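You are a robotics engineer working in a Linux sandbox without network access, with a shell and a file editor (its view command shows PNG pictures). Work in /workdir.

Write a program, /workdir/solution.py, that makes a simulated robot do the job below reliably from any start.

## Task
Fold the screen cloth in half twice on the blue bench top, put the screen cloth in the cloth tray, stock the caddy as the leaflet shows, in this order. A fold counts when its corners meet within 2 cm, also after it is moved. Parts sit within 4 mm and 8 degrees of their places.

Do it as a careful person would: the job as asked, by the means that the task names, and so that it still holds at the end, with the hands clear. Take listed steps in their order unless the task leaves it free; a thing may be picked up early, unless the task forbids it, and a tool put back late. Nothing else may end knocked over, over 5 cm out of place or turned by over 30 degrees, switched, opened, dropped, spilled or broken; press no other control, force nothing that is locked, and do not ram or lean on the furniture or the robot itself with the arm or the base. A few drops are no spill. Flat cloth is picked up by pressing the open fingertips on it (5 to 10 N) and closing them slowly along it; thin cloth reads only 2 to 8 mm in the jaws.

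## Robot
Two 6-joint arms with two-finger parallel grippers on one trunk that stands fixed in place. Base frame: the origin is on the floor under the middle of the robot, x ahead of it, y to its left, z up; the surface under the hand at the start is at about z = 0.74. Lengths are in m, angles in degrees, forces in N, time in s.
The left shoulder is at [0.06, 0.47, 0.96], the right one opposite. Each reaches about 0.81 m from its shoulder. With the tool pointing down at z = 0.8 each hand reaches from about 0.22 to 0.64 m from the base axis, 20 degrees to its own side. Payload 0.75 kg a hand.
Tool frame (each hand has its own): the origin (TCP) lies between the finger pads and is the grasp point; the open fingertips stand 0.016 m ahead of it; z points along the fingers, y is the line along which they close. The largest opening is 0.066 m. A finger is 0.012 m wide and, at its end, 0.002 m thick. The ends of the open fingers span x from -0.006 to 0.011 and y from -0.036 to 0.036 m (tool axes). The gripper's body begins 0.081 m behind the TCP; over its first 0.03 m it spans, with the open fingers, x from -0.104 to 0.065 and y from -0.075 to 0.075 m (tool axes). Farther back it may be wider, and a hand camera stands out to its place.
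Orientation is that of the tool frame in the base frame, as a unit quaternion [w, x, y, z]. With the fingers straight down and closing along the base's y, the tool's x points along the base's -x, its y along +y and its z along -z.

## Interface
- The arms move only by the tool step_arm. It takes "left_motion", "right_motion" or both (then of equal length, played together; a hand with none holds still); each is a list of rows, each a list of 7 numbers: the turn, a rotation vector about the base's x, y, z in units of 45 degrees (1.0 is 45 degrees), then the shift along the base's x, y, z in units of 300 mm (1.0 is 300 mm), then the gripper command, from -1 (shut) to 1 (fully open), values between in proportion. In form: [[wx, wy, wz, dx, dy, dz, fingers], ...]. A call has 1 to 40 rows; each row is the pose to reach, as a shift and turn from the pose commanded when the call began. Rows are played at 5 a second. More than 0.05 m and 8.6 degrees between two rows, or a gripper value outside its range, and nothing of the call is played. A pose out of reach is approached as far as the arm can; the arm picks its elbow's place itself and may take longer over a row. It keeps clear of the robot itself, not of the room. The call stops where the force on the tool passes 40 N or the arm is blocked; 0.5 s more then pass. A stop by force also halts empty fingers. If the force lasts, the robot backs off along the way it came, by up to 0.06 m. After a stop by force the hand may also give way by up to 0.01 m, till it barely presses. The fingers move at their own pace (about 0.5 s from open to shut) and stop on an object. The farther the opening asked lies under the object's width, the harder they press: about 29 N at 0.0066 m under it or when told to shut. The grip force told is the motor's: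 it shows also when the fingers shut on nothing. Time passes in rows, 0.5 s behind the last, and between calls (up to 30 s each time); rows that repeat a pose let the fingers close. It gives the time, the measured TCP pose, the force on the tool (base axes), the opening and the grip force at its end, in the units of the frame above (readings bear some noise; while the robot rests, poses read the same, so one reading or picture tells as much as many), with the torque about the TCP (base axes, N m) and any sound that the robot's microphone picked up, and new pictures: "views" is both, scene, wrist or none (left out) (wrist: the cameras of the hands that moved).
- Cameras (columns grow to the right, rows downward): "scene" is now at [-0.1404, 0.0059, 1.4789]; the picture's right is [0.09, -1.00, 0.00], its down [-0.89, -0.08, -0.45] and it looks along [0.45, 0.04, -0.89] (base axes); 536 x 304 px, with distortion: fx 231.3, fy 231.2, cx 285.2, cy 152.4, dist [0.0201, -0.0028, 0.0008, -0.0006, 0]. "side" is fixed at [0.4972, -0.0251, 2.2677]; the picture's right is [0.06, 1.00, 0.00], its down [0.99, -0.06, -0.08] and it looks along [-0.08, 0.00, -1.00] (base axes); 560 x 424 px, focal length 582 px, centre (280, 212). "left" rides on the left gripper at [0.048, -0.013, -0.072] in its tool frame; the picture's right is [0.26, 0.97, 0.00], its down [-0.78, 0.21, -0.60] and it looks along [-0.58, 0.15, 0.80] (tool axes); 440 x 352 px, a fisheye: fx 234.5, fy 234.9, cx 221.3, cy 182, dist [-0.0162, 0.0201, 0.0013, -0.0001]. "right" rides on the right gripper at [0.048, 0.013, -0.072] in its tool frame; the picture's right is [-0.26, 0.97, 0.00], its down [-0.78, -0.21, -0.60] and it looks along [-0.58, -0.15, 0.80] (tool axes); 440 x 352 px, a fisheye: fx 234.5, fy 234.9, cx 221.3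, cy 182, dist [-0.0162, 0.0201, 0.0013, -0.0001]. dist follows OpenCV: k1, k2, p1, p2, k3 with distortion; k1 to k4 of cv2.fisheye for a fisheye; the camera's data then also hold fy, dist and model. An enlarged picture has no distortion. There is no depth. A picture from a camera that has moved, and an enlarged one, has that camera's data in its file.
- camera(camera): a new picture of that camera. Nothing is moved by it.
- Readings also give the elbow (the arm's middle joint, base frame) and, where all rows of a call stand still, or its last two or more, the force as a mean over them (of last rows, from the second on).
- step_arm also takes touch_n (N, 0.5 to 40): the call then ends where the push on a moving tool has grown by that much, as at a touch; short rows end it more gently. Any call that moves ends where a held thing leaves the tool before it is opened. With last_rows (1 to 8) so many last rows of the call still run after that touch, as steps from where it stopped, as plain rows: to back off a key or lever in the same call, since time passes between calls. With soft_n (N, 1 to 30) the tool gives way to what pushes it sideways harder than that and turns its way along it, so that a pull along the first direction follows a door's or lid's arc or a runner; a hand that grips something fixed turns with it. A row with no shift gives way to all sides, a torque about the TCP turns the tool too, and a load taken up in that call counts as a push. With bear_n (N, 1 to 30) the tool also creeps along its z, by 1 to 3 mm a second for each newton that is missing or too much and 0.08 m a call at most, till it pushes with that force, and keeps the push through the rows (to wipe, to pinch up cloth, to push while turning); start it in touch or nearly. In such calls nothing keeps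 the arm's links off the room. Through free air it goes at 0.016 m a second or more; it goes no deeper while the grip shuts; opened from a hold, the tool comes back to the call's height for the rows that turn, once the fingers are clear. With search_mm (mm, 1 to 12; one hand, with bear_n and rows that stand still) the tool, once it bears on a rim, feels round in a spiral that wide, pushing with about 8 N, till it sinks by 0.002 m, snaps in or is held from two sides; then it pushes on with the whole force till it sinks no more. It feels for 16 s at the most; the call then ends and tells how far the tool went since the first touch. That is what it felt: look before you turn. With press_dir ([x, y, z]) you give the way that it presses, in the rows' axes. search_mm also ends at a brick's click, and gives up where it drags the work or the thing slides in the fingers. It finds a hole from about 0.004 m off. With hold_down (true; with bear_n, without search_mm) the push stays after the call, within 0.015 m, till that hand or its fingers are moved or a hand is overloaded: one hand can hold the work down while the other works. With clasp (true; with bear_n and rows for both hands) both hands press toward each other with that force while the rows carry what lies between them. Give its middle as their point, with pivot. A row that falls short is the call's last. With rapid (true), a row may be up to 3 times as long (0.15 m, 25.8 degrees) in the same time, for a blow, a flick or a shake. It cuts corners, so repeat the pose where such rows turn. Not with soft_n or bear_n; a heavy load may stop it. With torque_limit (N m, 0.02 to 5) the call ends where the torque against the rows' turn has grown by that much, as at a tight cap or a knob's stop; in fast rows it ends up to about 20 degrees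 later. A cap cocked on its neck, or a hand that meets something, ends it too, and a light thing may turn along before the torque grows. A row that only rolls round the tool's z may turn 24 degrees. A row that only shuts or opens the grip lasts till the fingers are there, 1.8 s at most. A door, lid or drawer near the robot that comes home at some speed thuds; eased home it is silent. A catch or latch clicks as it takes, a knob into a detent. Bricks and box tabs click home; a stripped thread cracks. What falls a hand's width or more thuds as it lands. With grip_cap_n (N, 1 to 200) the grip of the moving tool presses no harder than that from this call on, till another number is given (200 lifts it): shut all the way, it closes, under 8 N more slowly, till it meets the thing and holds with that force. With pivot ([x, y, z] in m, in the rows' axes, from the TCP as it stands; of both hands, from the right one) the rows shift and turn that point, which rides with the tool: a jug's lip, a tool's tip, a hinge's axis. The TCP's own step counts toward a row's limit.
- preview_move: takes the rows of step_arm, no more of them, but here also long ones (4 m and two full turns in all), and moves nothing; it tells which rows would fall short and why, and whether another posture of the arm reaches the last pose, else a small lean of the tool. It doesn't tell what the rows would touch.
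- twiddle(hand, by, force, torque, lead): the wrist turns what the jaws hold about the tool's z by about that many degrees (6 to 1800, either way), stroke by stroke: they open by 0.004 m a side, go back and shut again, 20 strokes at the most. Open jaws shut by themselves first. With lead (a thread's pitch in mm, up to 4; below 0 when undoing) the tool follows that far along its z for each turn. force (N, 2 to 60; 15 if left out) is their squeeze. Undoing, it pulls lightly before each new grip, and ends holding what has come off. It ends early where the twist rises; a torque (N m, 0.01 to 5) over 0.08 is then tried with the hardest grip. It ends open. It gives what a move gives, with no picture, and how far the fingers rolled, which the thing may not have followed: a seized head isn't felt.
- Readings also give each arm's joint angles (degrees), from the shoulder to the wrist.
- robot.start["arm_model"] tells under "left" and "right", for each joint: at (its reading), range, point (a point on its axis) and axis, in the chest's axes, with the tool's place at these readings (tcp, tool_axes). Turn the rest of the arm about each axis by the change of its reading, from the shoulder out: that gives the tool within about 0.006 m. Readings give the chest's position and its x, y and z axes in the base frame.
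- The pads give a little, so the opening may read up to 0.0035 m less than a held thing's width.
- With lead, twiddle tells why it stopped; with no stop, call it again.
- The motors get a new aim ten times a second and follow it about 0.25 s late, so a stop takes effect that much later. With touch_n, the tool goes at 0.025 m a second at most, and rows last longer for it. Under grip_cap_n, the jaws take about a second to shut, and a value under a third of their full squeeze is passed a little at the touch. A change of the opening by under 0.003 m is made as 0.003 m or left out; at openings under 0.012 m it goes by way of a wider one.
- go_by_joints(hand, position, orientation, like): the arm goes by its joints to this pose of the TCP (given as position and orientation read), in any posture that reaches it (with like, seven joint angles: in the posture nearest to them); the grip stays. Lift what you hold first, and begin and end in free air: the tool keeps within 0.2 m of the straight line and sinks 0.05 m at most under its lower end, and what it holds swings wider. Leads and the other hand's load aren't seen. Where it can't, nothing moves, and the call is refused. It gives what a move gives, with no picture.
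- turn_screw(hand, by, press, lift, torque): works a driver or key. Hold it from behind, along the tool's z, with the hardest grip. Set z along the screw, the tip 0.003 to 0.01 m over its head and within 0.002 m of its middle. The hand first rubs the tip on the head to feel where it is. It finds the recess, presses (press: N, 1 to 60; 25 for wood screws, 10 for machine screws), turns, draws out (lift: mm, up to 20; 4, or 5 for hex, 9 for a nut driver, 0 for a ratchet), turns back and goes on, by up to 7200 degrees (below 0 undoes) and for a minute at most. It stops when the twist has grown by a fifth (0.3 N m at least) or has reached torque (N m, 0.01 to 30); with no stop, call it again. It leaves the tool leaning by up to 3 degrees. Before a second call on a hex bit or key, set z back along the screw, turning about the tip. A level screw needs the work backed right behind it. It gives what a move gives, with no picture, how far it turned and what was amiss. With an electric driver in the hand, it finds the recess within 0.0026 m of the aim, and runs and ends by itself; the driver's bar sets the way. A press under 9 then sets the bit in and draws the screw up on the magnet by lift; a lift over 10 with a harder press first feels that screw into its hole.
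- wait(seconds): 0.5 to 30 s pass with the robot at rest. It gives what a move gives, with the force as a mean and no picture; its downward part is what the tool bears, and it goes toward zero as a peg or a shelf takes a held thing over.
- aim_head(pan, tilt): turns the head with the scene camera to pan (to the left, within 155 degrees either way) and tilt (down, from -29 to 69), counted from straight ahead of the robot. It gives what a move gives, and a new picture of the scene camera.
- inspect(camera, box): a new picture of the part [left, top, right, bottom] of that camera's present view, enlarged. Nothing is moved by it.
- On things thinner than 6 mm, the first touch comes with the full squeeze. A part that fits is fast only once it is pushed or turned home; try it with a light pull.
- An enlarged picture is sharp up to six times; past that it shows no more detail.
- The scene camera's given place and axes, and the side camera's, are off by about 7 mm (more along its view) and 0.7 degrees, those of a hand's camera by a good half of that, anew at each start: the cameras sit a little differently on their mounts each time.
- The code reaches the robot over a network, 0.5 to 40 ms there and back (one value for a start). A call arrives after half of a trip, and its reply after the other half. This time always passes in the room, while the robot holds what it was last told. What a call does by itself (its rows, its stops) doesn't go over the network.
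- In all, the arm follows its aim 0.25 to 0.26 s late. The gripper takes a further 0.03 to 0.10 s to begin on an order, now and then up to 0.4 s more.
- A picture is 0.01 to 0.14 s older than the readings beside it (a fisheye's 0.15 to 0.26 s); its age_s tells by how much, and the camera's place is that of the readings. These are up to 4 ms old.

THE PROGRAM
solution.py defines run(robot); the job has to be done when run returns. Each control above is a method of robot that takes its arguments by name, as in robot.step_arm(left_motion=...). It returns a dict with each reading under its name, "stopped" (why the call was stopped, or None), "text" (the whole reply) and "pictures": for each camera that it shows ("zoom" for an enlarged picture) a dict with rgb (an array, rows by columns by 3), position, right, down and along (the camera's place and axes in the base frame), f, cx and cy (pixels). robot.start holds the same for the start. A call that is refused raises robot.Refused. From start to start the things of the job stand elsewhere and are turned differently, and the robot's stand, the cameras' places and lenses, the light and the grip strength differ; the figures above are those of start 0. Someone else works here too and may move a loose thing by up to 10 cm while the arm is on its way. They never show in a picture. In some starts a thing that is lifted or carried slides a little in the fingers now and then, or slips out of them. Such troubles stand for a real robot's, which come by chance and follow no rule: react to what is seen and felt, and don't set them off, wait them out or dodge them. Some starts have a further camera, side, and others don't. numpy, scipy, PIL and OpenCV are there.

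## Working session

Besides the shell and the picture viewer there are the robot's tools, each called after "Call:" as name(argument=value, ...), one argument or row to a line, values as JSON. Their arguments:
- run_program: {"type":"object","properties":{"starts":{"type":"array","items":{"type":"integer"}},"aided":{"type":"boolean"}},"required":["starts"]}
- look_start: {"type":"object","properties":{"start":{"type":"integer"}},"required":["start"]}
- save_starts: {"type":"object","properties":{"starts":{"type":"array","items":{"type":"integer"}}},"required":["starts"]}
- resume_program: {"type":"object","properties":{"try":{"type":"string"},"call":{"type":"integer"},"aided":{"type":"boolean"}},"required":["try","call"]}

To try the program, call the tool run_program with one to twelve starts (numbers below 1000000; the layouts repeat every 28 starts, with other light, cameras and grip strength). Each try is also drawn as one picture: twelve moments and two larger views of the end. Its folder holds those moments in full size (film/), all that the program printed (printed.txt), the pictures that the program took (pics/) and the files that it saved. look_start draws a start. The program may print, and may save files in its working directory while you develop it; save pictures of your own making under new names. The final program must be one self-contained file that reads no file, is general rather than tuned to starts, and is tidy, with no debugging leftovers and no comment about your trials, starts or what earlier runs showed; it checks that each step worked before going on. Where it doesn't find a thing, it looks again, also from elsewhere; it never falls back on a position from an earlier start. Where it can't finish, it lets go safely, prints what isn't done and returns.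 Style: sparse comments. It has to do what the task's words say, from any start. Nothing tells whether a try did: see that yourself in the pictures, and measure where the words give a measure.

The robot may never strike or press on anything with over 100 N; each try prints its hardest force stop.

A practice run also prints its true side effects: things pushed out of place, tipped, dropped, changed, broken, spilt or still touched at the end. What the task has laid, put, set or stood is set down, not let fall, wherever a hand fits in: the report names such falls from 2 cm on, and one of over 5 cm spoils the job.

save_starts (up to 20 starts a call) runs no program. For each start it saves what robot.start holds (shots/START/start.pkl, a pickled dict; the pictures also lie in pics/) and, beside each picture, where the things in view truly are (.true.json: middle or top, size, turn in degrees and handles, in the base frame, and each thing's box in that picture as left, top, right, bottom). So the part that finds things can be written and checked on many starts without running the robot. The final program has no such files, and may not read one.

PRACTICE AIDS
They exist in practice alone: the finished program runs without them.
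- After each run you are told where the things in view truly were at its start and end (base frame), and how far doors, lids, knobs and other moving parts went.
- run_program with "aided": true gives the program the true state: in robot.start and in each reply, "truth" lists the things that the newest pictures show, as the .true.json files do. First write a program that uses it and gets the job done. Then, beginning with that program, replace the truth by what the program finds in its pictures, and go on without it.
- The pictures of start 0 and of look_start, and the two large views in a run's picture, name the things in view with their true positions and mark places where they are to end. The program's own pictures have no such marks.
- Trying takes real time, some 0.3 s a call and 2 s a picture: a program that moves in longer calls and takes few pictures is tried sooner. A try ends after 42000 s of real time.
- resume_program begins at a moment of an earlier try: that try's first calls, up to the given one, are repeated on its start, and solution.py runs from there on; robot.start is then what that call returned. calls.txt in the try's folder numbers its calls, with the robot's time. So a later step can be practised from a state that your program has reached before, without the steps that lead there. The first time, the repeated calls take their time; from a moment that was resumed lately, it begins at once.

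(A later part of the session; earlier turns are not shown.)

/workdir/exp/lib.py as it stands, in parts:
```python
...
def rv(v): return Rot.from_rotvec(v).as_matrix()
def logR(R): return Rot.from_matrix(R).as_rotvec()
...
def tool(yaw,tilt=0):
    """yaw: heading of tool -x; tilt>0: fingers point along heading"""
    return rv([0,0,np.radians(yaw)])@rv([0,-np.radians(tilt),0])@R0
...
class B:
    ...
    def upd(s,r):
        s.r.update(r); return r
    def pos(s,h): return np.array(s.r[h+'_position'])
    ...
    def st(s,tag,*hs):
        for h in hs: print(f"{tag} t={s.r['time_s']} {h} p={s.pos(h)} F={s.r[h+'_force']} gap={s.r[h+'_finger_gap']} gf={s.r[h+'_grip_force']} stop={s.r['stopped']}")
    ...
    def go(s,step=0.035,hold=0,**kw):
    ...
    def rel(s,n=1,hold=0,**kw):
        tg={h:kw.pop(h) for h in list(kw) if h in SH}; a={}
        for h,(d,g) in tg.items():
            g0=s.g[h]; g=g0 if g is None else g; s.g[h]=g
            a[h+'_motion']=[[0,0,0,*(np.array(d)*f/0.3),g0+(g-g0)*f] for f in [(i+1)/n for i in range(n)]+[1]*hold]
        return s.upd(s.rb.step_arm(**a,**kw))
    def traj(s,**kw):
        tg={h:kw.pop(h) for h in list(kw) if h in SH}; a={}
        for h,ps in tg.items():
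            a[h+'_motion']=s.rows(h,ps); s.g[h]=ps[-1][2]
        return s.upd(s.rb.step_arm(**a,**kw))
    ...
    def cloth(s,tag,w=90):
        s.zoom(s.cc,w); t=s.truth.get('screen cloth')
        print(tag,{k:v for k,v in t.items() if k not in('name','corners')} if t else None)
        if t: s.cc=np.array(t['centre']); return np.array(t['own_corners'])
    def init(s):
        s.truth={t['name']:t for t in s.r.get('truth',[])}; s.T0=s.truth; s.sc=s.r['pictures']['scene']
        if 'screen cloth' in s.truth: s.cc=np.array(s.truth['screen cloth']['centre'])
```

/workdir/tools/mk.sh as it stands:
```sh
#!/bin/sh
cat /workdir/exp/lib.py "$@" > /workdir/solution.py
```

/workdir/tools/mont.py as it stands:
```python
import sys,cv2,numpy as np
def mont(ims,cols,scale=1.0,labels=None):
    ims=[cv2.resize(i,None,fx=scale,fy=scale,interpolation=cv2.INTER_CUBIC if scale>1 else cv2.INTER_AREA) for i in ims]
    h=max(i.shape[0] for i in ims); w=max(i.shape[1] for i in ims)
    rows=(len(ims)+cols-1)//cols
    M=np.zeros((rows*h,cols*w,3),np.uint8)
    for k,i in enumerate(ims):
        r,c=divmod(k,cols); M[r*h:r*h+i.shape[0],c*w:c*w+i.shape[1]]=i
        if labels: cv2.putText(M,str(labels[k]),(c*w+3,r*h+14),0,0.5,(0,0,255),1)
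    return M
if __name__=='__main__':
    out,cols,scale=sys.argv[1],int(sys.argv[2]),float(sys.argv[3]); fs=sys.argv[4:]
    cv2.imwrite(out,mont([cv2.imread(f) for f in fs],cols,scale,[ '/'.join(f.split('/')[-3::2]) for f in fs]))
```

View /workdir/v/a.png

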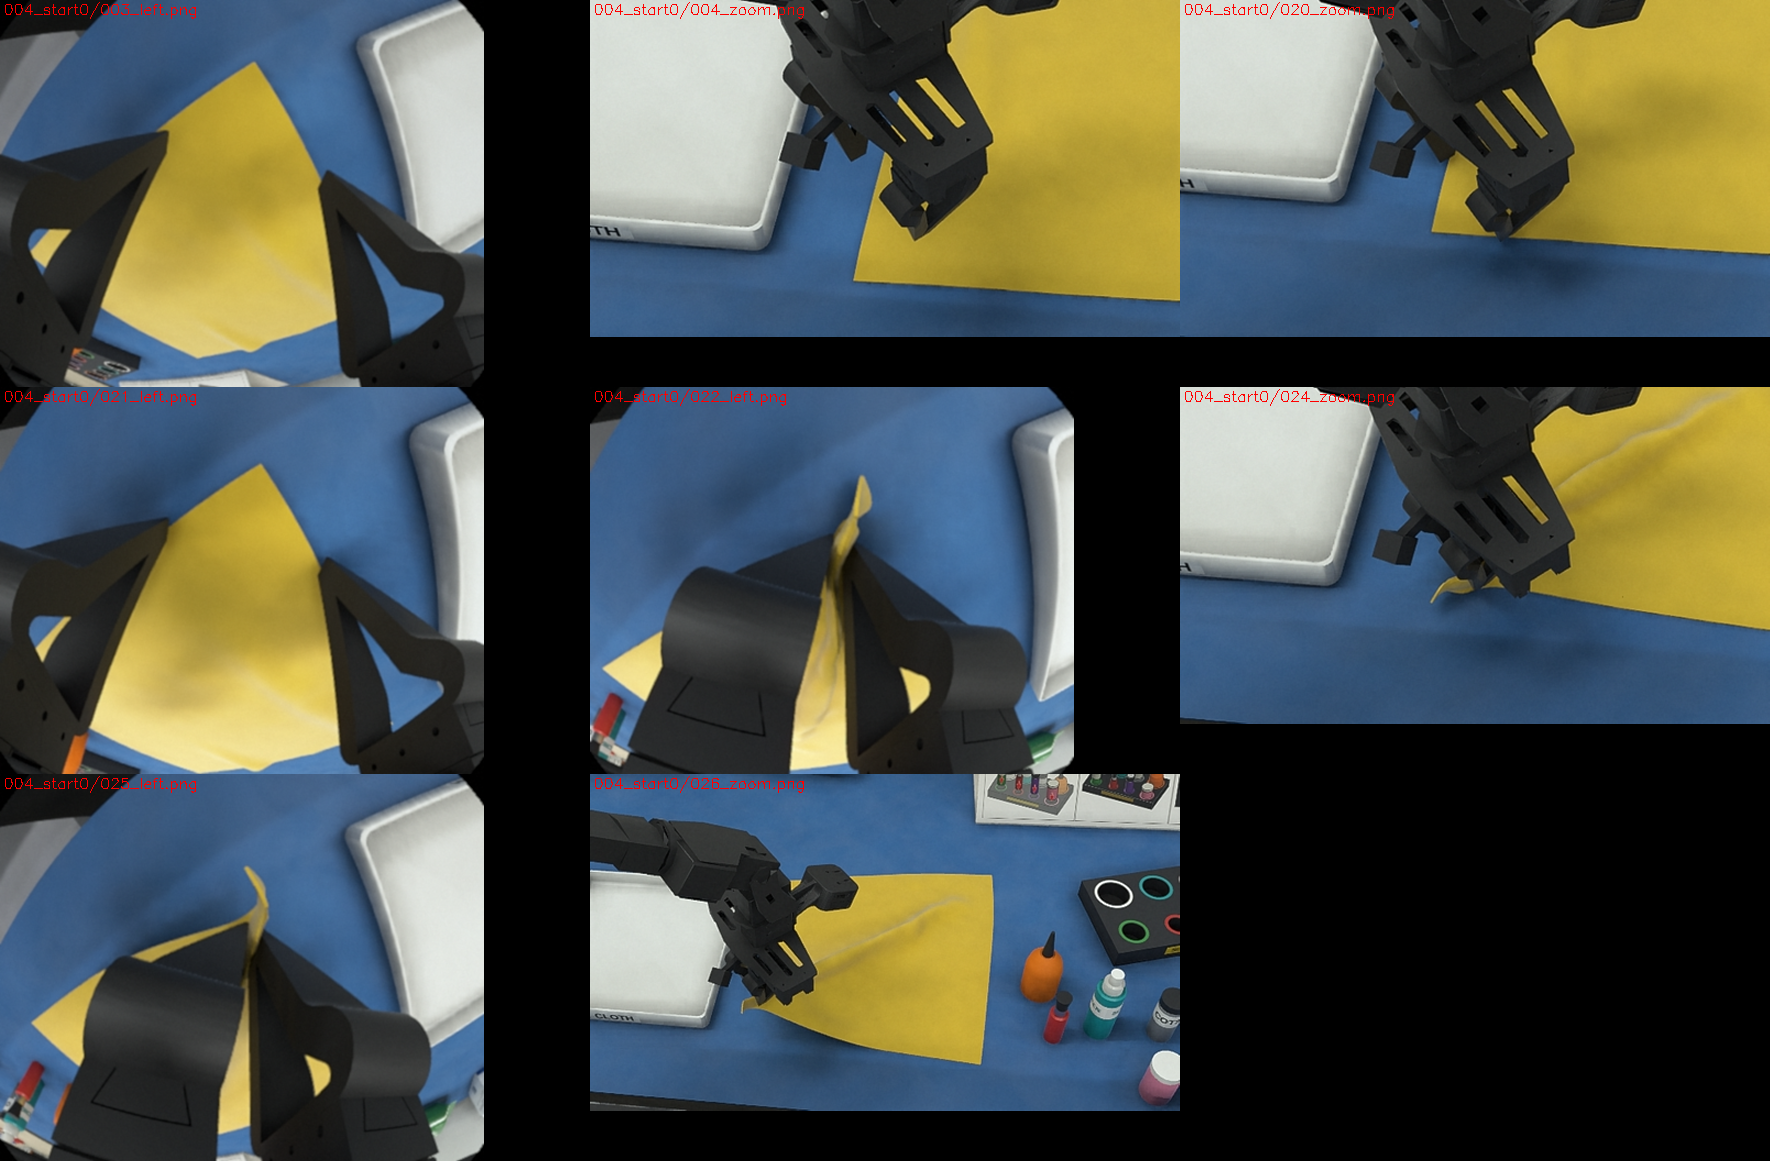

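```bash
cd /workdir; cat > exp/e2.py <<'E'
def unit(v): v=np.asarray(v,float); return v/np.linalg.norm(v)
def pinch(b,h,c,R,gap,F=7):
    g=gap/0.033-1
    b.go(**{h:([c[0],c[1],0.80],R,g)},hold=1)
    b.go(**{h:([c[0],c[1],0.764],R,g)},hold=1,step=0.015); b.st('low',h)
    b.rel(**{h:([0,0,0],None)},n=5,bear_n=F); b.st('bear',h)
    b.rel(**{h:([0,0,0],-1)},n=max(3,int(gap/0.008)),hold=2,bear_n=F); b.st('shut',h)
def run(robot):
    k=int(os.getcwd().split('start')[-1])//28
    mode,inset,gap,tl=[('perp',0.008,0.04,0),('perp',0.02,0.066,0),('par',0.02,0.04,0),('perp',0.008,0.04,35)][k]
    print(mode,inset,gap,tl)
    b=B(robot); b.init(); t0=time.time()
    C=np.array(b.T0['screen cloth']['own_corners'])
    b.go(right=([0.3,-0.62,1.05],))
    r=b.upd(robot.aim_head(pan=5,tilt=50)); b.sc=r['pictures']['scene']
    A=(C[0]+C[3])/2; Bm=(C[1]+C[2])/2; u=unit(Bm-A); u[2]=0
    hd=np.degrees(np.arctan2(u[1],u[0]))
    R=tool(hd+90) if mode=='perp' else tool(hd)
    c=A+u*inset
    pinch(b,'left',c,R,gap)
    b.rel(left=([0,0,0.03],None),n=3,hold=1,views='wrist'); b.st('lift','left')
    C=b.cloth('lift',60)
    p0=b.pos('left'); 
    b.go(left=(p0-u*0.08+[0,0,0.04],),step=0.015)
    C=b.cloth('drag',70)
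    Bm=(C[1]+C[2])/2; M=Bm-u*0.15
    ax=np.cross([0,0,1],u)
    ps=[]
    for a in np.linspace(50,150,16):
        a=np.radians(a); p=M-u*0.135*np.cos(a); p[2]=0.757+0.115*np.sin(a)
        ps.append((p,rv(ax*np.radians(tl)*len(ps)/15)@R,-1))
    b.go(left=ps[0],step=0.015)
    b.traj(left=ps[1:]); 
    C=b.cloth('over',60)
    Bm=(C[1]+C[2])/2; p=Bm-u*0.012; p[2]=0.772
    b.go(left=(p,),step=0.01,hold=1,views='wrist'); b.st('end','left')
    C=b.cloth('down',60)
    b.rel(left=([0,0,0],0.2),n=3)
    b.rel(left=(u*0.02+[0,0,0.06],None),n=5)
    b.go(left=([0.35,0.45,0.95],))
    C=b.cloth('done',50)
    print('err',np.linalg.norm(C[0]-C[1]),np.linalg.norm(C[2]-C[3]))
    print(time.time()-t0)
E
tools/mk.sh exp/e2.py
```

```text
(no output)
```

Call:
run_program(
  starts=[0,28,56,84],
  aided=true,
)

```text
start 0: the program ran to its end; ended at 31 s after 19 calls; force stops 0; side effects: none; picture: runs/005_start0/film.png
truly, at the start (base frame, m): screen cloth middle [0.464, 0.05, 0.741], its own corners [[0.311, 0.196, 0.741], [0.317, -0.102, 0.741], [0.616, -0.091, 0.742], [0.608, 0.198, 0.741]], 100% lying open; blue bench top top [0.585, 0.025, 0.74], turned -90.0 degrees; cloth tray inside top [0.435, 0.36, 0.744], turned -90.0 degrees; cleaning caddy middle [0.556, -0.33, 0.754], turned -74.0 degrees; solvent bottle middle [0.334, -0.441, 0.793], turned -14.0 degrees; screen spray middle [0.368, -0.203, 0.794], turned -9.0 degrees; finger cot tube middle [0.37, -0.274, 0.775], turned 73.0 degrees; air blower middle [0.42, -0.138, 0.794], turned -169.0 degrees; swab tube middle [0.404, -0.399, 0.783], turned 125.0 degrees; lens brush middle [0.353, -0.151, 0.78], turned 36.0 degrees; inspection torch middle [0.257, -0.43, 0.782],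 turned -157.0 degrees; sticker tub middle [0.292, -0.259, 0.769], turned 70.0 degrees
truly, at the end (base frame, m): screen cloth middle [0.465, 0.056, 0.741], its own corners [[0.314, 0.202, 0.741], [0.319, -0.096, 0.741], [0.613, -0.091, 0.742], [0.61, 0.204, 0.741]], 100% lying open; blue bench top top [0.585, 0.025, 0.74], turned -90.0 degrees; cloth tray inside top [0.435, 0.36, 0.744], turned -90.0 degrees; cleaning caddy middle [0.556, -0.33, 0.754], turned -74.0 degrees; solvent bottle middle [0.334, -0.441, 0.793], turned -14.0 degrees; screen spray middle [0.368, -0.203, 0.794], turned -9.0 degrees; finger cot tube middle [0.37, -0.274, 0.775], turned 73.0 degrees; air blower middle [0.42, -0.138, 0.794], turned -169.0 degrees; swab tube middle [0.404, -0.399, 0.783], turned 125.0 degrees; lens brush middle [0.353, -0.151, 0.78], turned 36.0 degrees; inspection torch middle [0.257, -0.43, 0.782], turned -157.0 degrees; sticker tub middle [0.292, -0.259, 0.769], turned 70.0 degrees; cloth tray middle [0.435, 0.36, 0.752], turned -90.0 degrees; red lead middle [0.392, -0.915, 0.742]
perp 0.008 0.04 0
low t=8.0 left p=[0.4597 0.1902 0.7645] F=[-11.4, 6.8, 4.1] gap=0.04 gf=0.1 stop=None
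bear t=9.5 left p=[0.4624 0.1886 0.7587] F=[-13.8, 7.8, 12.9] gap=0.0394 gf=0.1 stop=None
shut t=16.6 left p=[0.4641 0.1852 0.7578] F=[3.1, -4.1, 12.8] gap=0.0 gf=13.1 stop=None
lift t=18.0 left p=[0.4585 0.1911 0.7632] F=[8.3, -6.7, -7.4] gap=0.0 gf=13.1 stop=None
lift {'centre': [0.465, 0.056, 0.741], 'top_z': 0.743, 'own_corners': [[0.314, 0.202, 0.741], [0.319, -0.096, 0.741], [0.613, -0.091, 0.742], [0.61, 0.204, 0.741]], 'lies_open': 1.0}
drag {'centre': [0.465, 0.056, 0.741], 'top_z': 0.743, 'own_corners': [[0.314, 0.202, 0.741], [0.319, -0.096, 0.741], [0.613, -0.091, 0.742], [0.61, 0.204, 0.741]], 'lies_open': 1.0}
over {'centre': [0.465, 0.056, 0.741], 'top_z': 0.743, 'own_corners': [[0.314, 0.202, 0.741], [0.319, -0.096, 0.741], [0.613, -0.091, 0.742], [0.61, 0.204, 0.741]], 'lies_open': 1.0}
end t=25.1 left p=[0.4635 0.0311 0.8676] F=[0.9, 0.9, 3.0] gap=0.0 gf=13.3 stop=None
down {'centre': [0.465, 0.056, 0.741], 'top_z': 0.743, 'own_corners': [[0.314, 0.202, 0.741], [0.319, -0.096, 0.741], [0.613, -0.091, 0.742], [0.61, 0.204, 0.741]], 'lies_open': 1.0}
done {'centre': [0.465, 0.056, 0.741], 'top_z': 0.743, 'own_corners': [[0.314, 0.202, 0.741], [0.319, -0.096, 0.741], [0.613, -0.091, 0.742], [0.61, 0.204, 0.741]], 'lies_open': 1.0}
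err 0.2980419433569712 0.29501694866566563
48.799450635910034

start 28: the program ran to its end; ended at 31 s after 19 calls; force stops 0; side effects: none; picture: runs/005_start28/film.png
truly, at the start (base frame, m): screen cloth middle [0.464, 0.05, 0.741], its own corners [[0.311, 0.196, 0.741], [0.317, -0.102, 0.741], [0.616, -0.091, 0.742], [0.608, 0.198, 0.741]], 100% lying open; blue bench top top [0.585, 0.025, 0.74], turned -90.0 degrees; cloth tray inside top [0.435, 0.36, 0.744], turned -90.0 degrees; cleaning caddy middle [0.556, -0.33, 0.754], turned -74.0 degrees; solvent bottle middle [0.334, -0.441, 0.793], turned -14.0 degrees; screen spray middle [0.368, -0.203, 0.794], turned -9.0 degrees; finger cot tube middle [0.37, -0.274, 0.775], turned 73.0 degrees; air blower middle [0.42, -0.138, 0.794], turned -169.0 degrees; swab tube middle [0.403, -0.399, 0.783], turned 125.0 degrees; lens brush middle [0.353, -0.151, 0.78], turned 36.0 degrees; inspection torch middle [0.256, -0.43, 0.782], turned -157.0 degrees; sticker tub middle [0.292, -0.26, 0.769], turned 70.0 degrees; cloth tray middle [0.435, 0.36, 0.752], turned -90.0 degrees
truly, at the end (base frame, m): screen cloth middle [0.463, 0.075, 0.741], its own corners [[0.311, 0.219, 0.741], [0.323, -0.079, 0.741], [0.607, -0.073, 0.742], [0.608, 0.221, 0.741]], 98% lying open; blue bench top top [0.585, 0.025, 0.74], turned -90.0 degrees; cloth tray inside top [0.435, 0.36, 0.744], turned -90.0 degrees; cleaning caddy middle [0.556, -0.33, 0.754], turned -74.0 degrees; solvent bottle middle [0.334, -0.441, 0.793], turned -14.0 degrees; screen spray middle [0.368, -0.203, 0.794], turned -9.0 degrees; finger cot tube middle [0.37, -0.274, 0.775], turned 73.0 degrees; air blower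 middle [0.42, -0.138, 0.794], turned -169.0 degrees; swab tube middle [0.403, -0.399, 0.783], turned 125.0 degrees; lens brush middle [0.353, -0.151, 0.78], turned 36.0 degrees; inspection torch middle [0.256, -0.43, 0.782], turned -157.0 degrees; sticker tub middle [0.292, -0.26, 0.769], turned 70.0 degrees; cloth tray middle [0.435, 0.36, 0.752], turned -90.0 degrees; red lead middle [0.392, -0.915, 0.742]
perp 0.02 0.066 0
low t=7.9 left p=[0.4579 0.1797 0.761 ] F=[-7.9, 5.0, 4.3] gap=0.066 gf=0.0 stop=None
bear t=9.4 left p=[0.4592 0.1791 0.759 ] F=[-8.6, 7.8, 14.3] gap=0.0655 gf=0.1 stop=None
shut t=17.1 left p=[0.46   0.1746 0.7581] F=[-7.8, 4.0, 12.2] gap=0.0 gf=16.9 stop=None
lift t=18.4 left p=[0.4523 0.1823 0.7583] F=[5.6, -3.8, -8.0] gap=0.0 gf=16.8 stop=None
lift {'centre': [0.463, 0.075, 0.741], 'top_z': 0.754, 'own_corners': [[0.311, 0.219, 0.741], [0.323, -0.079, 0.741], [0.607, -0.073, 0.742], [0.608, 0.221, 0.741]], 'lies_open': 0.98}
drag {'centre': [0.463, 0.075, 0.741], 'top_z': 0.754, 'own_corners': [[0.311, 0.219, 0.741], [0.323, -0.079, 0.741], [0.607, -0.073, 0.742], [0.608, 0.221, 0.741]], 'lies_open': 0.98}
over {'centre': [0.463, 0.075, 0.741], 'top_z': 0.754, 'own_corners': [[0.311, 0.219, 0.741], [0.323, -0.079, 0.741], [0.607, -0.073, 0.742], [0.608, 0.221, 0.741]], 'lies_open': 0.98}
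end t=25.3 left p=[0.4641 0.0302 0.8626] F=[1.0, -0.2, 2.5] gap=0.0 gf=17.0 stop=None
down {'centre': [0.463, 0.075, 0.741], 'top_z': 0.754, 'own_corners': [[0.311, 0.219, 0.741], [0.323, -0.079, 0.741], [0.607, -0.073, 0.742], [0.608, 0.221, 0.741]], 'lies_open': 0.98}
done {'centre': [0.463, 0.075, 0.741], 'top_z': 0.754, 'own_corners': [[0.311, 0.219, 0.741], [0.323, -0.079, 0.741], [0.607, -0.073, 0.742], [0.608, 0.221, 0.741]], 'lies_open': 0.98}
err 0.2982415128716993 0.29400340134086883
52.879090785980225

start 56: the program ran to its end; ended at 29 s after 19 calls; force stops 0; side effects: none; picture: runs/005_start56/film.png
truly, at the start (base frame, m): screen cloth middle [0.464, 0.05, 0.741], its own corners [[0.311, 0.196, 0.741], [0.317, -0.102, 0.741], [0.616, -0.091, 0.742], [0.608, 0.198, 0.741]], 100% lying open; blue bench top top [0.585, 0.025, 0.74], turned -90.0 degrees; cloth tray inside top [0.435, 0.36, 0.744], turned -90.0 degrees; cleaning caddy middle [0.556, -0.33, 0.754], turned -74.0 degrees; solvent bottle middle [0.334, -0.441, 0.793], turned -14.0 degrees; screen spray middle [0.368, -0.203, 0.794], turned -9.0 degrees; finger cot tube middle [0.37, -0.274, 0.775], turned 73.0 degrees; air blower middle [0.42, -0.138, 0.794], turned -169.0 degrees; swab tube middle [0.404, -0.399, 0.783], turned 125.0 degrees; lens brush middle [0.353, -0.151, 0.78], turned 36.0 degrees; inspection torch middle [0.257, -0.43, 0.782], turned -157.0 degrees; sticker tub middle [0.292, -0.259, 0.769], turned 70.0 degrees; cloth tray middle [0.435, 0.36, 0.752], turned -90.0 degrees
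truly, at the end (base frame, m): screen cloth middle [0.484, 0.056, 0.746], its own corners [[0.562, 0.098, 0.749], [0.323, 0.0, 0.756], [0.613, -0.002, 0.742], [0.466, 0.091, 0.747]], 39% lying open; blue bench top top [0.585, 0.025, 0.74], turned -90.0 degrees; cloth tray inside top [0.435, 0.36, 0.744], turned -90.0 degrees; cleaning caddy middle [0.556, -0.33, 0.754], turned -74.0 degrees; solvent bottle middle [0.334, -0.441, 0.793], turned -14.0 degrees; screen spray middle [0.368, -0.203, 0.794], turned -9.0 degrees; finger cot tube middle [0.37, -0.274, 0.775], turned 73.0 degrees; air blower middle [0.42, -0.138, 0.794], turned -169.0 degrees; swab tube middle [0.404, -0.399, 0.783], turned 125.0 degrees; lens brush middle [0.353, -0.151, 0.78], turned 36.0 degrees; inspection torch middle [0.257, -0.43, 0.782], turned -157.0 degrees; sticker tub middle [0.292, -0.259, 0.769], turned 70.0 degrees; cloth tray middle [0.435, 0.36, 0.752], turned -90.0 degrees; red lead middle [0.392, -0.915, 0.742]
par 0.02 0.04 0
low t=8.5 left p=[0.4647 0.177  0.7674] F=[1.7, -0.1, 4.9] gap=0.04 gf=0.1 stop=None
bear t=10.6 left p=[0.466  0.1762 0.7583] F=[-2.2, 3.3, 15.3] gap=0.0398 gf=1.1 stop=None
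shut t=13.7 left p=[0.4659 0.1744 0.7582] F=[-6.5, 4.6, 10.5] gap=0.0021 gf=26.4 stop=None
lift t=15.1 left p=[0.4576 0.1808 0.7597] F=[7.1, -6.2, -7.7] gap=0.0021 gf=26.2 stop=None
lift {'centre': [0.464, 0.056, 0.741], 'top_z': 0.753, 'own_corners': [[0.326, 0.204, 0.741], [0.319, -0.096, 0.741], [0.615, -0.085, 0.742], [0.591, 0.211, 0.741]], 'lies_open': 0.98}
drag {'centre': [0.463, 0.132, 0.75], 'top_z': 0.791, 'own_corners': [[0.341, 0.243, 0.742], [0.32, -0.014, 0.741], [0.613, -0.003, 0.742], [0.556, 0.253, 0.741]], 'lies_open': 0.82}
over {'centre': [0.481, 0.068, 0.752], 'top_z': 0.817, 'own_corners': [[0.544, 0.131, 0.781], [0.327, -0.001, 0.761], [0.613, -0.002, 0.742], [0.464, 0.108, 0.747]], 'lies_open': 0.42}
end t=23.4 left p=[0.4751 0.0098 0.8357] F=[-13.3, 15.6, 13.2] gap=0.0021 gf=25.8 stop=None
down {'centre': [0.482, 0.06, 0.753], 'top_z': 0.821, 'own_corners': [[0.559, 0.099, 0.77], [0.323, 0.0, 0.757], [0.613, -0.002, 0.742], [0.465, 0.091, 0.749]], 'lies_open': 0.39}
done {'centre': [0.484, 0.056, 0.746], 'top_z': 0.775, 'own_corners': [[0.562, 0.098, 0.749], [0.323, 0.0, 0.756], [0.613, -0.002, 0.742], [0.466, 0.091, 0.747]], 'lies_open': 0.39}
err 0.2584066562610182 0.17402011377998805
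68.44623708724976

start 84: the program ran to its end; ended at 30 s after 19 calls; force stops 0; side effects: none; picture: runs/005_start84/film.png
truly, at the start (base frame, m): screen cloth middle [0.464, 0.05, 0.741], its own corners [[0.311, 0.196, 0.741], [0.317, -0.102, 0.741], [0.616, -0.091, 0.742], [0.608, 0.198, 0.741]], 100% lying open; blue bench top top [0.585, 0.025, 0.74], turned -90.0 degrees; cloth tray inside top [0.435, 0.36, 0.744], turned -90.0 degrees; cleaning caddy middle [0.556, -0.33, 0.754], turned -74.0 degrees; solvent bottle middle [0.334, -0.441, 0.793], turned -14.0 degrees; screen spray middle [0.368, -0.203, 0.794], turned -9.0 degrees; finger cot tube middle [0.37, -0.274, 0.775], turned 73.0 degrees; air blower middle [0.42, -0.138, 0.794], turned -169.0 degrees; swab tube middle [0.403, -0.399, 0.783], turned 125.0 degrees; lens brush middle [0.353, -0.151, 0.78], turned 36.0 degrees; inspection torch middle [0.256, -0.43, 0.782], turned -157.0 degrees; sticker tub middle [0.292, -0.26, 0.769], turned 70.0 degrees
truly, at the end (base frame, m): screen cloth middle [0.464, 0.056, 0.741], its own corners [[0.312, 0.201, 0.741], [0.319, -0.097, 0.741], [0.613, -0.088, 0.742], [0.605, 0.207, 0.741]], 100% lying open; blue bench top top [0.585, 0.025, 0.74], turned -90.0 degrees; cloth tray inside top [0.435, 0.36, 0.744], turned -90.0 degrees; cleaning caddy middle [0.556, -0.33, 0.754], turned -74.0 degrees; solvent bottle middle [0.334, -0.441, 0.793], turned -14.0 degrees; screen spray middle [0.368, -0.203, 0.794], turned -9.0 degrees; finger cot tube middle [0.37, -0.274, 0.775], turned 73.0 degrees; air blower middle [0.42, -0.138, 0.794], turned -169.0 degrees; swab tube middle [0.403, -0.399, 0.783], turned 125.0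 degrees; lens brush middle [0.353, -0.151, 0.78], turned 36.0 degrees; inspection torch middle [0.256, -0.43, 0.782], turned -157.0 degrees; sticker tub middle [0.292, -0.26, 0.769], turned 70.0 degrees; cloth tray middle [0.435, 0.36, 0.752], turned -90.0 degrees; red lead middle [0.392, -0.915, 0.742]
perp 0.008 0.04 35
low t=8.2 left p=[0.4602 0.1893 0.764 ] F=[-9.8, 7.6, 4.4] gap=0.0399 gf=0.0 stop=None
bear t=9.7 left p=[0.4627 0.1873 0.7585] F=[-11.1, 8.8, 14.4] gap=0.0393 gf=0.0 stop=None
shut t=16.8 left p=[0.4632 0.1834 0.7579] F=[-8.2, 4.7, 11.1] gap=0.0 gf=12.0 stop=None
lift t=18.1 left p=[0.4559 0.1903 0.7611] F=[1.6, -2.1, -7.9] gap=0.0 gf=12.4 stop=None
lift {'centre': [0.464, 0.056, 0.741], 'top_z': 0.743, 'own_corners': [[0.312, 0.201, 0.741], [0.319, -0.097, 0.741], [0.613, -0.088, 0.742], [0.605, 0.207, 0.741]], 'lies_open': 1.0}
drag {'centre': [0.464, 0.056, 0.741], 'top_z': 0.743, 'own_corners': [[0.312, 0.201, 0.741], [0.319, -0.097, 0.741], [0.613, -0.088, 0.742], [0.605, 0.207, 0.741]], 'lies_open': 1.0}
over {'centre': [0.464, 0.056, 0.741], 'top_z': 0.743, 'own_corners': [[0.312, 0.201, 0.741], [0.319, -0.097, 0.741], [0.613, -0.088, 0.742], [0.605, 0.207, 0.741]], 'lies_open': 1.0}
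end t=24.7 left p=[0.4615 0.0714 0.8705] F=[-5.2, 6.9, 1.4] gap=0.0 gf=11.7 stop=None
down {'centre': [0.464, 0.056, 0.741], 'top_z': 0.743, 'own_corners': [[0.312, 0.201, 0.741], [0.319, -0.097, 0.741], [0.613, -0.088, 0.742], [0.605, 0.207, 0.741]], 'lies_open': 1.0}
done {'centre': [0.464, 0.056, 0.741], 'top_z': 0.743, 'own_corners': [[0.312, 0.201, 0.741], [0.319, -0.097, 0.741], [0.613, -0.088, 0.742], [0.605, 0.207, 0.741]], 'lies_open': 1.0}
err 0.2980822034271755 0.29511014892748094
53.29534125328064
```

```bash
cd /workdir; python3 tools/mont.py v/a.png 3 0.9 $(ls runs/005_start56/pics/*zoom.png) $(ls runs/005_start28/pics/*left.png | sed -n 2p)
```

```text
(no output)
```

View /workdir/v/a.png

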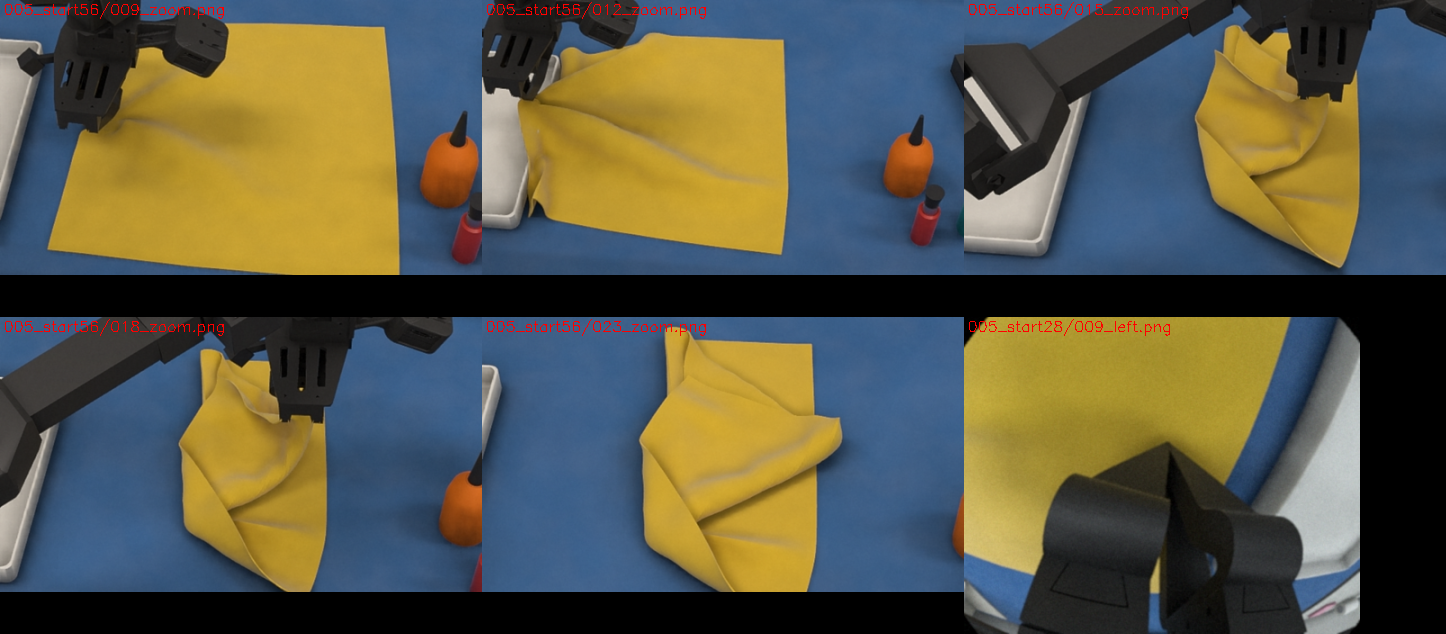

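```bash
cd /workdir
cat > exp/e3.py <<'E'
def run(robot):
    b=B(robot); b.init(); rng=np.random.default_rng(1); L=[]
    b.go(left=([0.35,0.5,1.05],))
    h='right'; cp,cR=b.pos(h),b.R(h)
    keep=lambda r:{k:v for k,v in r.items() if k not in('text','truth')}
    def mv(p,R,tag,**kw):
        nonlocal cp,cR
        d=p-cp; w=logR(R@cR.T); n=max(1,int(np.ceil(np.linalg.norm(d)/0.03)),int(np.ceil(np.degrees(np.linalg.norm(w))/6)))
        rows=[[*(w*f/(np.pi/4)),*(d*f/0.3),1] for f in [(i+1)/n for i in range(n)]+[1]*3]
        r=robot.step_arm(right_motion=rows,**kw); cp,cR=p,R
        L.append(dict(tag=tag,cp=cp,cR=cR,r=keep(r)))
        if r['stopped']: print(tag,r['stopped'])
    K=np.array(b.T0['cleaning caddy']['centre'])
    for i in range(22):
        p=np.array([K[0]+rng.uniform(-0.12,0.0),K[1]+rng.uniform(-0.08,0.08),rng.uniform(0.89,0.96)])
        R=tool(rng.uniform(-60,60),rng.uniform(-15,5))
        mv(p,R,'big',views='wrist')
    for i in range(10):
        p=np.array([rng.uniform(0.25,0.5),rng.uniform(-0.55,-0.1),rng.uniform(0.9,1.0)])
        mv(p,tool(rng.uniform(-60,60),rng.uniform(-10,20)),'far')
    mv(np.array([0.5,-0.3,0.93]),tool(0),'far')
    for ax in range(6):
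        for sg in [1]*8+[-1]*12+[1]*4:
            d=np.zeros(6); d[ax]=sg
            mv(cp+d[:3]*0.003,rv(d[3:]*np.radians(0.7))@cR,f'small{ax}')
    r=robot.wait(seconds=5); L.append(dict(tag='wait',cp=cp,cR=cR,r=keep(r)))
    pickle.dump(dict(L=L,start=keep(robot.start),truth=b.T0),open('log.pkl','wb'))
E
tools/mk.sh exp/e3.py
```

```text
(no output)
```

Call:
run_program(
  starts=[3,8,13],
  aided=true,
)

```text
start 3: the program ran to its end; ended at 292 s after 179 calls; force stops 0; side effects: none; picture: runs/006_start3/film.png
truly, at the start (base frame, m): screen cloth middle [0.457, 0.018, 0.741], its own corners [[0.303, 0.163, 0.741], [0.311, -0.135, 0.741], [0.61, -0.122, 0.742], [0.6, 0.167, 0.741]], 100% lying open; blue bench top top [0.585, -0.025, 0.74], turned -90.0 degrees; cloth tray inside top [0.435, 0.31, 0.744], turned -90.0 degrees; cleaning caddy middle [0.546, -0.325, 0.754], turned -91.0 degrees; solvent bottle middle [0.39, -0.497, 0.793], turned -140.0 degrees; screen spray middle [0.364, -0.224, 0.794], turned -172.0 degrees; finger cot tube middle [0.261, -0.328, 0.775], turned -76.0 degrees; air blower middle [0.297, -0.207, 0.794], turned 120.0 degrees; swab tube middle [0.43, -0.283, 0.783], turned -7.0 degrees; lens brush middle [0.446, -0.42, 0.78], turned -14.0 degrees; inspection torch middle [0.323, -0.293, 0.782], turned -31.0 degrees; sticker tub middle [0.348, -0.408, 0.769], turned 25.0 degrees; cloth tray middle [0.435, 0.31, 0.752], turned -90.0 degrees; leaflet middle [0.792, -0.257, 0.873], turned -87.0 degrees
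truly, at the end (base frame, m): screen cloth middle [0.457, 0.018, 0.741], its own corners [[0.303, 0.163, 0.741], [0.311, -0.135, 0.741], [0.61, -0.122, 0.742], [0.6, 0.167, 0.741]], 100% lying open; blue bench top top [0.585, -0.025, 0.74], turned -90.0 degrees; cloth tray inside top [0.435, 0.31, 0.744], turned -90.0 degrees; cleaning caddy middle [0.546, -0.325, 0.754], turned -91.0 degrees; solvent bottle middle [0.39, -0.497, 0.793], turned -140.0 degrees; screen spray middle [0.364, -0.224, 0.794], turned -172.0 degrees; finger cot tube middle [0.261, -0.328, 0.775], turned -76.0 degrees; air blower middle [0.297, -0.207, 0.794], turned 120.0 degrees; swab tube middle [0.43, -0.283, 0.783], turned -7.0 degrees; lens brush middle [0.446, -0.42, 0.78], turned -14.0 degrees; inspection torch middle [0.323, -0.293, 0.782], turned -31.0 degrees; sticker tub middle [0.348, -0.408, 0.769], turned 25.0 degrees; leaflet middle [0.792, -0.257, 0.873], turned -87.0 degrees; cloth tray middle [0.435, 0.31, 0.752], turned -90.0 degrees

start 8: the program ran to its end; ended at 290 s after 179 calls; force stops 0; side effects: none; picture: runs/006_start8/film.png
truly, at the start (base frame, m): screen cloth middle [0.482, 0.098, 0.741], its own corners [[0.336, 0.251, 0.741], [0.329, -0.047, 0.741], [0.627, -0.049, 0.742], [0.632, 0.239, 0.741]], 99% lying open; blue bench top top [0.585, 0.075, 0.74], turned -90.0 degrees; cloth tray inside top [0.435, 0.41, 0.744], turned -90.0 degrees; cleaning caddy middle [0.576, -0.251, 0.754], turned -91.0 degrees; solvent bottle middle [0.423, -0.086, 0.793], turned 175.0 degrees; screen spray middle [0.421, -0.44, 0.794], turned -120.0 degrees; finger cot tube middle [0.366, -0.113, 0.775], turned -19.0 degrees; air blower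 middle [0.34, -0.398, 0.794], turned -88.0 degrees; swab tube middle [0.439, -0.245, 0.783], turned -105.0 degrees; lens brush middle [0.369, -0.183, 0.78], turned 39.0 degrees; inspection torch middle [0.273, -0.37, 0.782], turned 85.0 degrees; sticker tub middle [0.299, -0.183, 0.769], turned -180.0 degrees; cloth tray middle [0.435, 0.41, 0.752], turned -90.0 degrees
truly, at the end (base frame, m): screen cloth middle [0.482, 0.098, 0.741], its own corners [[0.336, 0.251, 0.741], [0.329, -0.047, 0.741], [0.627, -0.049, 0.742], [0.632, 0.239, 0.741]], 99% lying open; blue bench top top [0.585, 0.075, 0.74], turned -90.0 degrees; cloth tray inside top [0.435, 0.41, 0.744], turned -90.0 degrees; cleaning caddy middle [0.576, -0.251, 0.754], turned -91.0 degrees; solvent bottle middle [0.423, -0.086, 0.793], turned 175.0 degrees; screen spray middle [0.421, -0.44, 0.794], turned -120.0 degrees; finger cot tube middle [0.366, -0.113, 0.775], turned -19.0 degrees; air blower middle [0.34, -0.398, 0.794], turned -88.0 degrees; swab tube middle [0.439, -0.245, 0.783], turned -105.0 degrees; lens brush middle [0.369, -0.183, 0.78], turned 39.0 degrees; inspection torch middle [0.273, -0.37, 0.782], turned 85.0 degrees; sticker tub middle [0.299, -0.183, 0.769], turned -180.0 degrees; cloth tray middle [0.435, 0.41, 0.752], turned -90.0 degrees; leaflet middle [0.784, -0.128, 0.873], turned -96.0 degrees

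start 13: the program ran to its end; ended at 292 s after 179 calls; force stops 0; side effects: none; picture: runs/006_start13/film.png
truly, at the start (base frame, m): screen cloth middle [0.431, 0.151, 0.741], its own corners [[0.252, 0.264, 0.741], [0.317, -0.027, 0.741], [0.608, 0.043, 0.742], [0.543, 0.324, 0.741]], 100% lying open; blue bench top top [0.535, 0.125, 0.74], turned -90.0 degrees; cloth tray inside top [0.385, 0.46, 0.744], turned -90.0 degrees; cleaning caddy middle [0.472, -0.172, 0.754], turned -92.0 degrees; solvent bottle middle [0.342, -0.077, 0.793], turned -86.0 degrees; screen spray middle [0.337, -0.431, 0.794], turned -49.0 degrees; finger cot tube middle [0.345, -0.168, 0.775], turned -21.0 degrees; air blower middle [0.256, -0.334, 0.794], turned 72.0 degrees; swab tube middle [0.23, -0.096, 0.783], turned 22.0 degrees; lens brush middle [0.288, -0.23, 0.78], turned -86.0 degrees; inspection torch middle [0.328, -0.281, 0.782], turned 94.0 degrees; sticker tub middle [0.421, -0.399, 0.769], turned 11.0 degrees
truly, at the end (base frame, m): screen cloth middle [0.431, 0.151, 0.741], its own corners [[0.252, 0.264, 0.741], [0.317, -0.027, 0.741], [0.608, 0.043, 0.742], [0.543, 0.324, 0.741]], 100% lying open; blue bench top top [0.535, 0.125, 0.74], turned -90.0 degrees; cloth tray inside top [0.385, 0.46, 0.744], turned -90.0 degrees; cleaning caddy middle [0.472, -0.172, 0.754], turned -92.0 degrees; solvent bottle middle [0.342, -0.077, 0.793], turned -86.0 degrees; screen spray middle [0.337, -0.431, 0.794], turned -49.0 degrees; finger cot tube middle [0.345, -0.168, 0.775], turned -21.0 degrees; air blower middle [0.256, -0.334, 0.794], turned 72.0 degrees; swab tube middle [0.23, -0.096, 0.783], turned 22.0 degrees; lens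 brush middle [0.288, -0.23, 0.78], turned -86.0 degrees; inspection torch middle [0.328, -0.281, 0.782], turned 94.0 degrees; sticker tub middle [0.421, -0.399, 0.769], turned 11.0 degrees; cloth tray middle [0.385, 0.46, 0.752], turned -90.0 degrees; leaflet middle [0.735, -0.096, 0.873], turned -96.0 degrees; sticky notes middle [0.815, -0.445, 0.745], turned -84.0 degrees
```

```bash
cd /workdir; ls runs; python3 tools/mont.py v/a.png 4 0.9 $(ls runs/006_start3/pics/*right.png | sed -n 2,13p)
```

```text
003_start2
004_start0
005_start0
005_start28
005_start56
005_start84
006_start13
006_start3
006_start8
```

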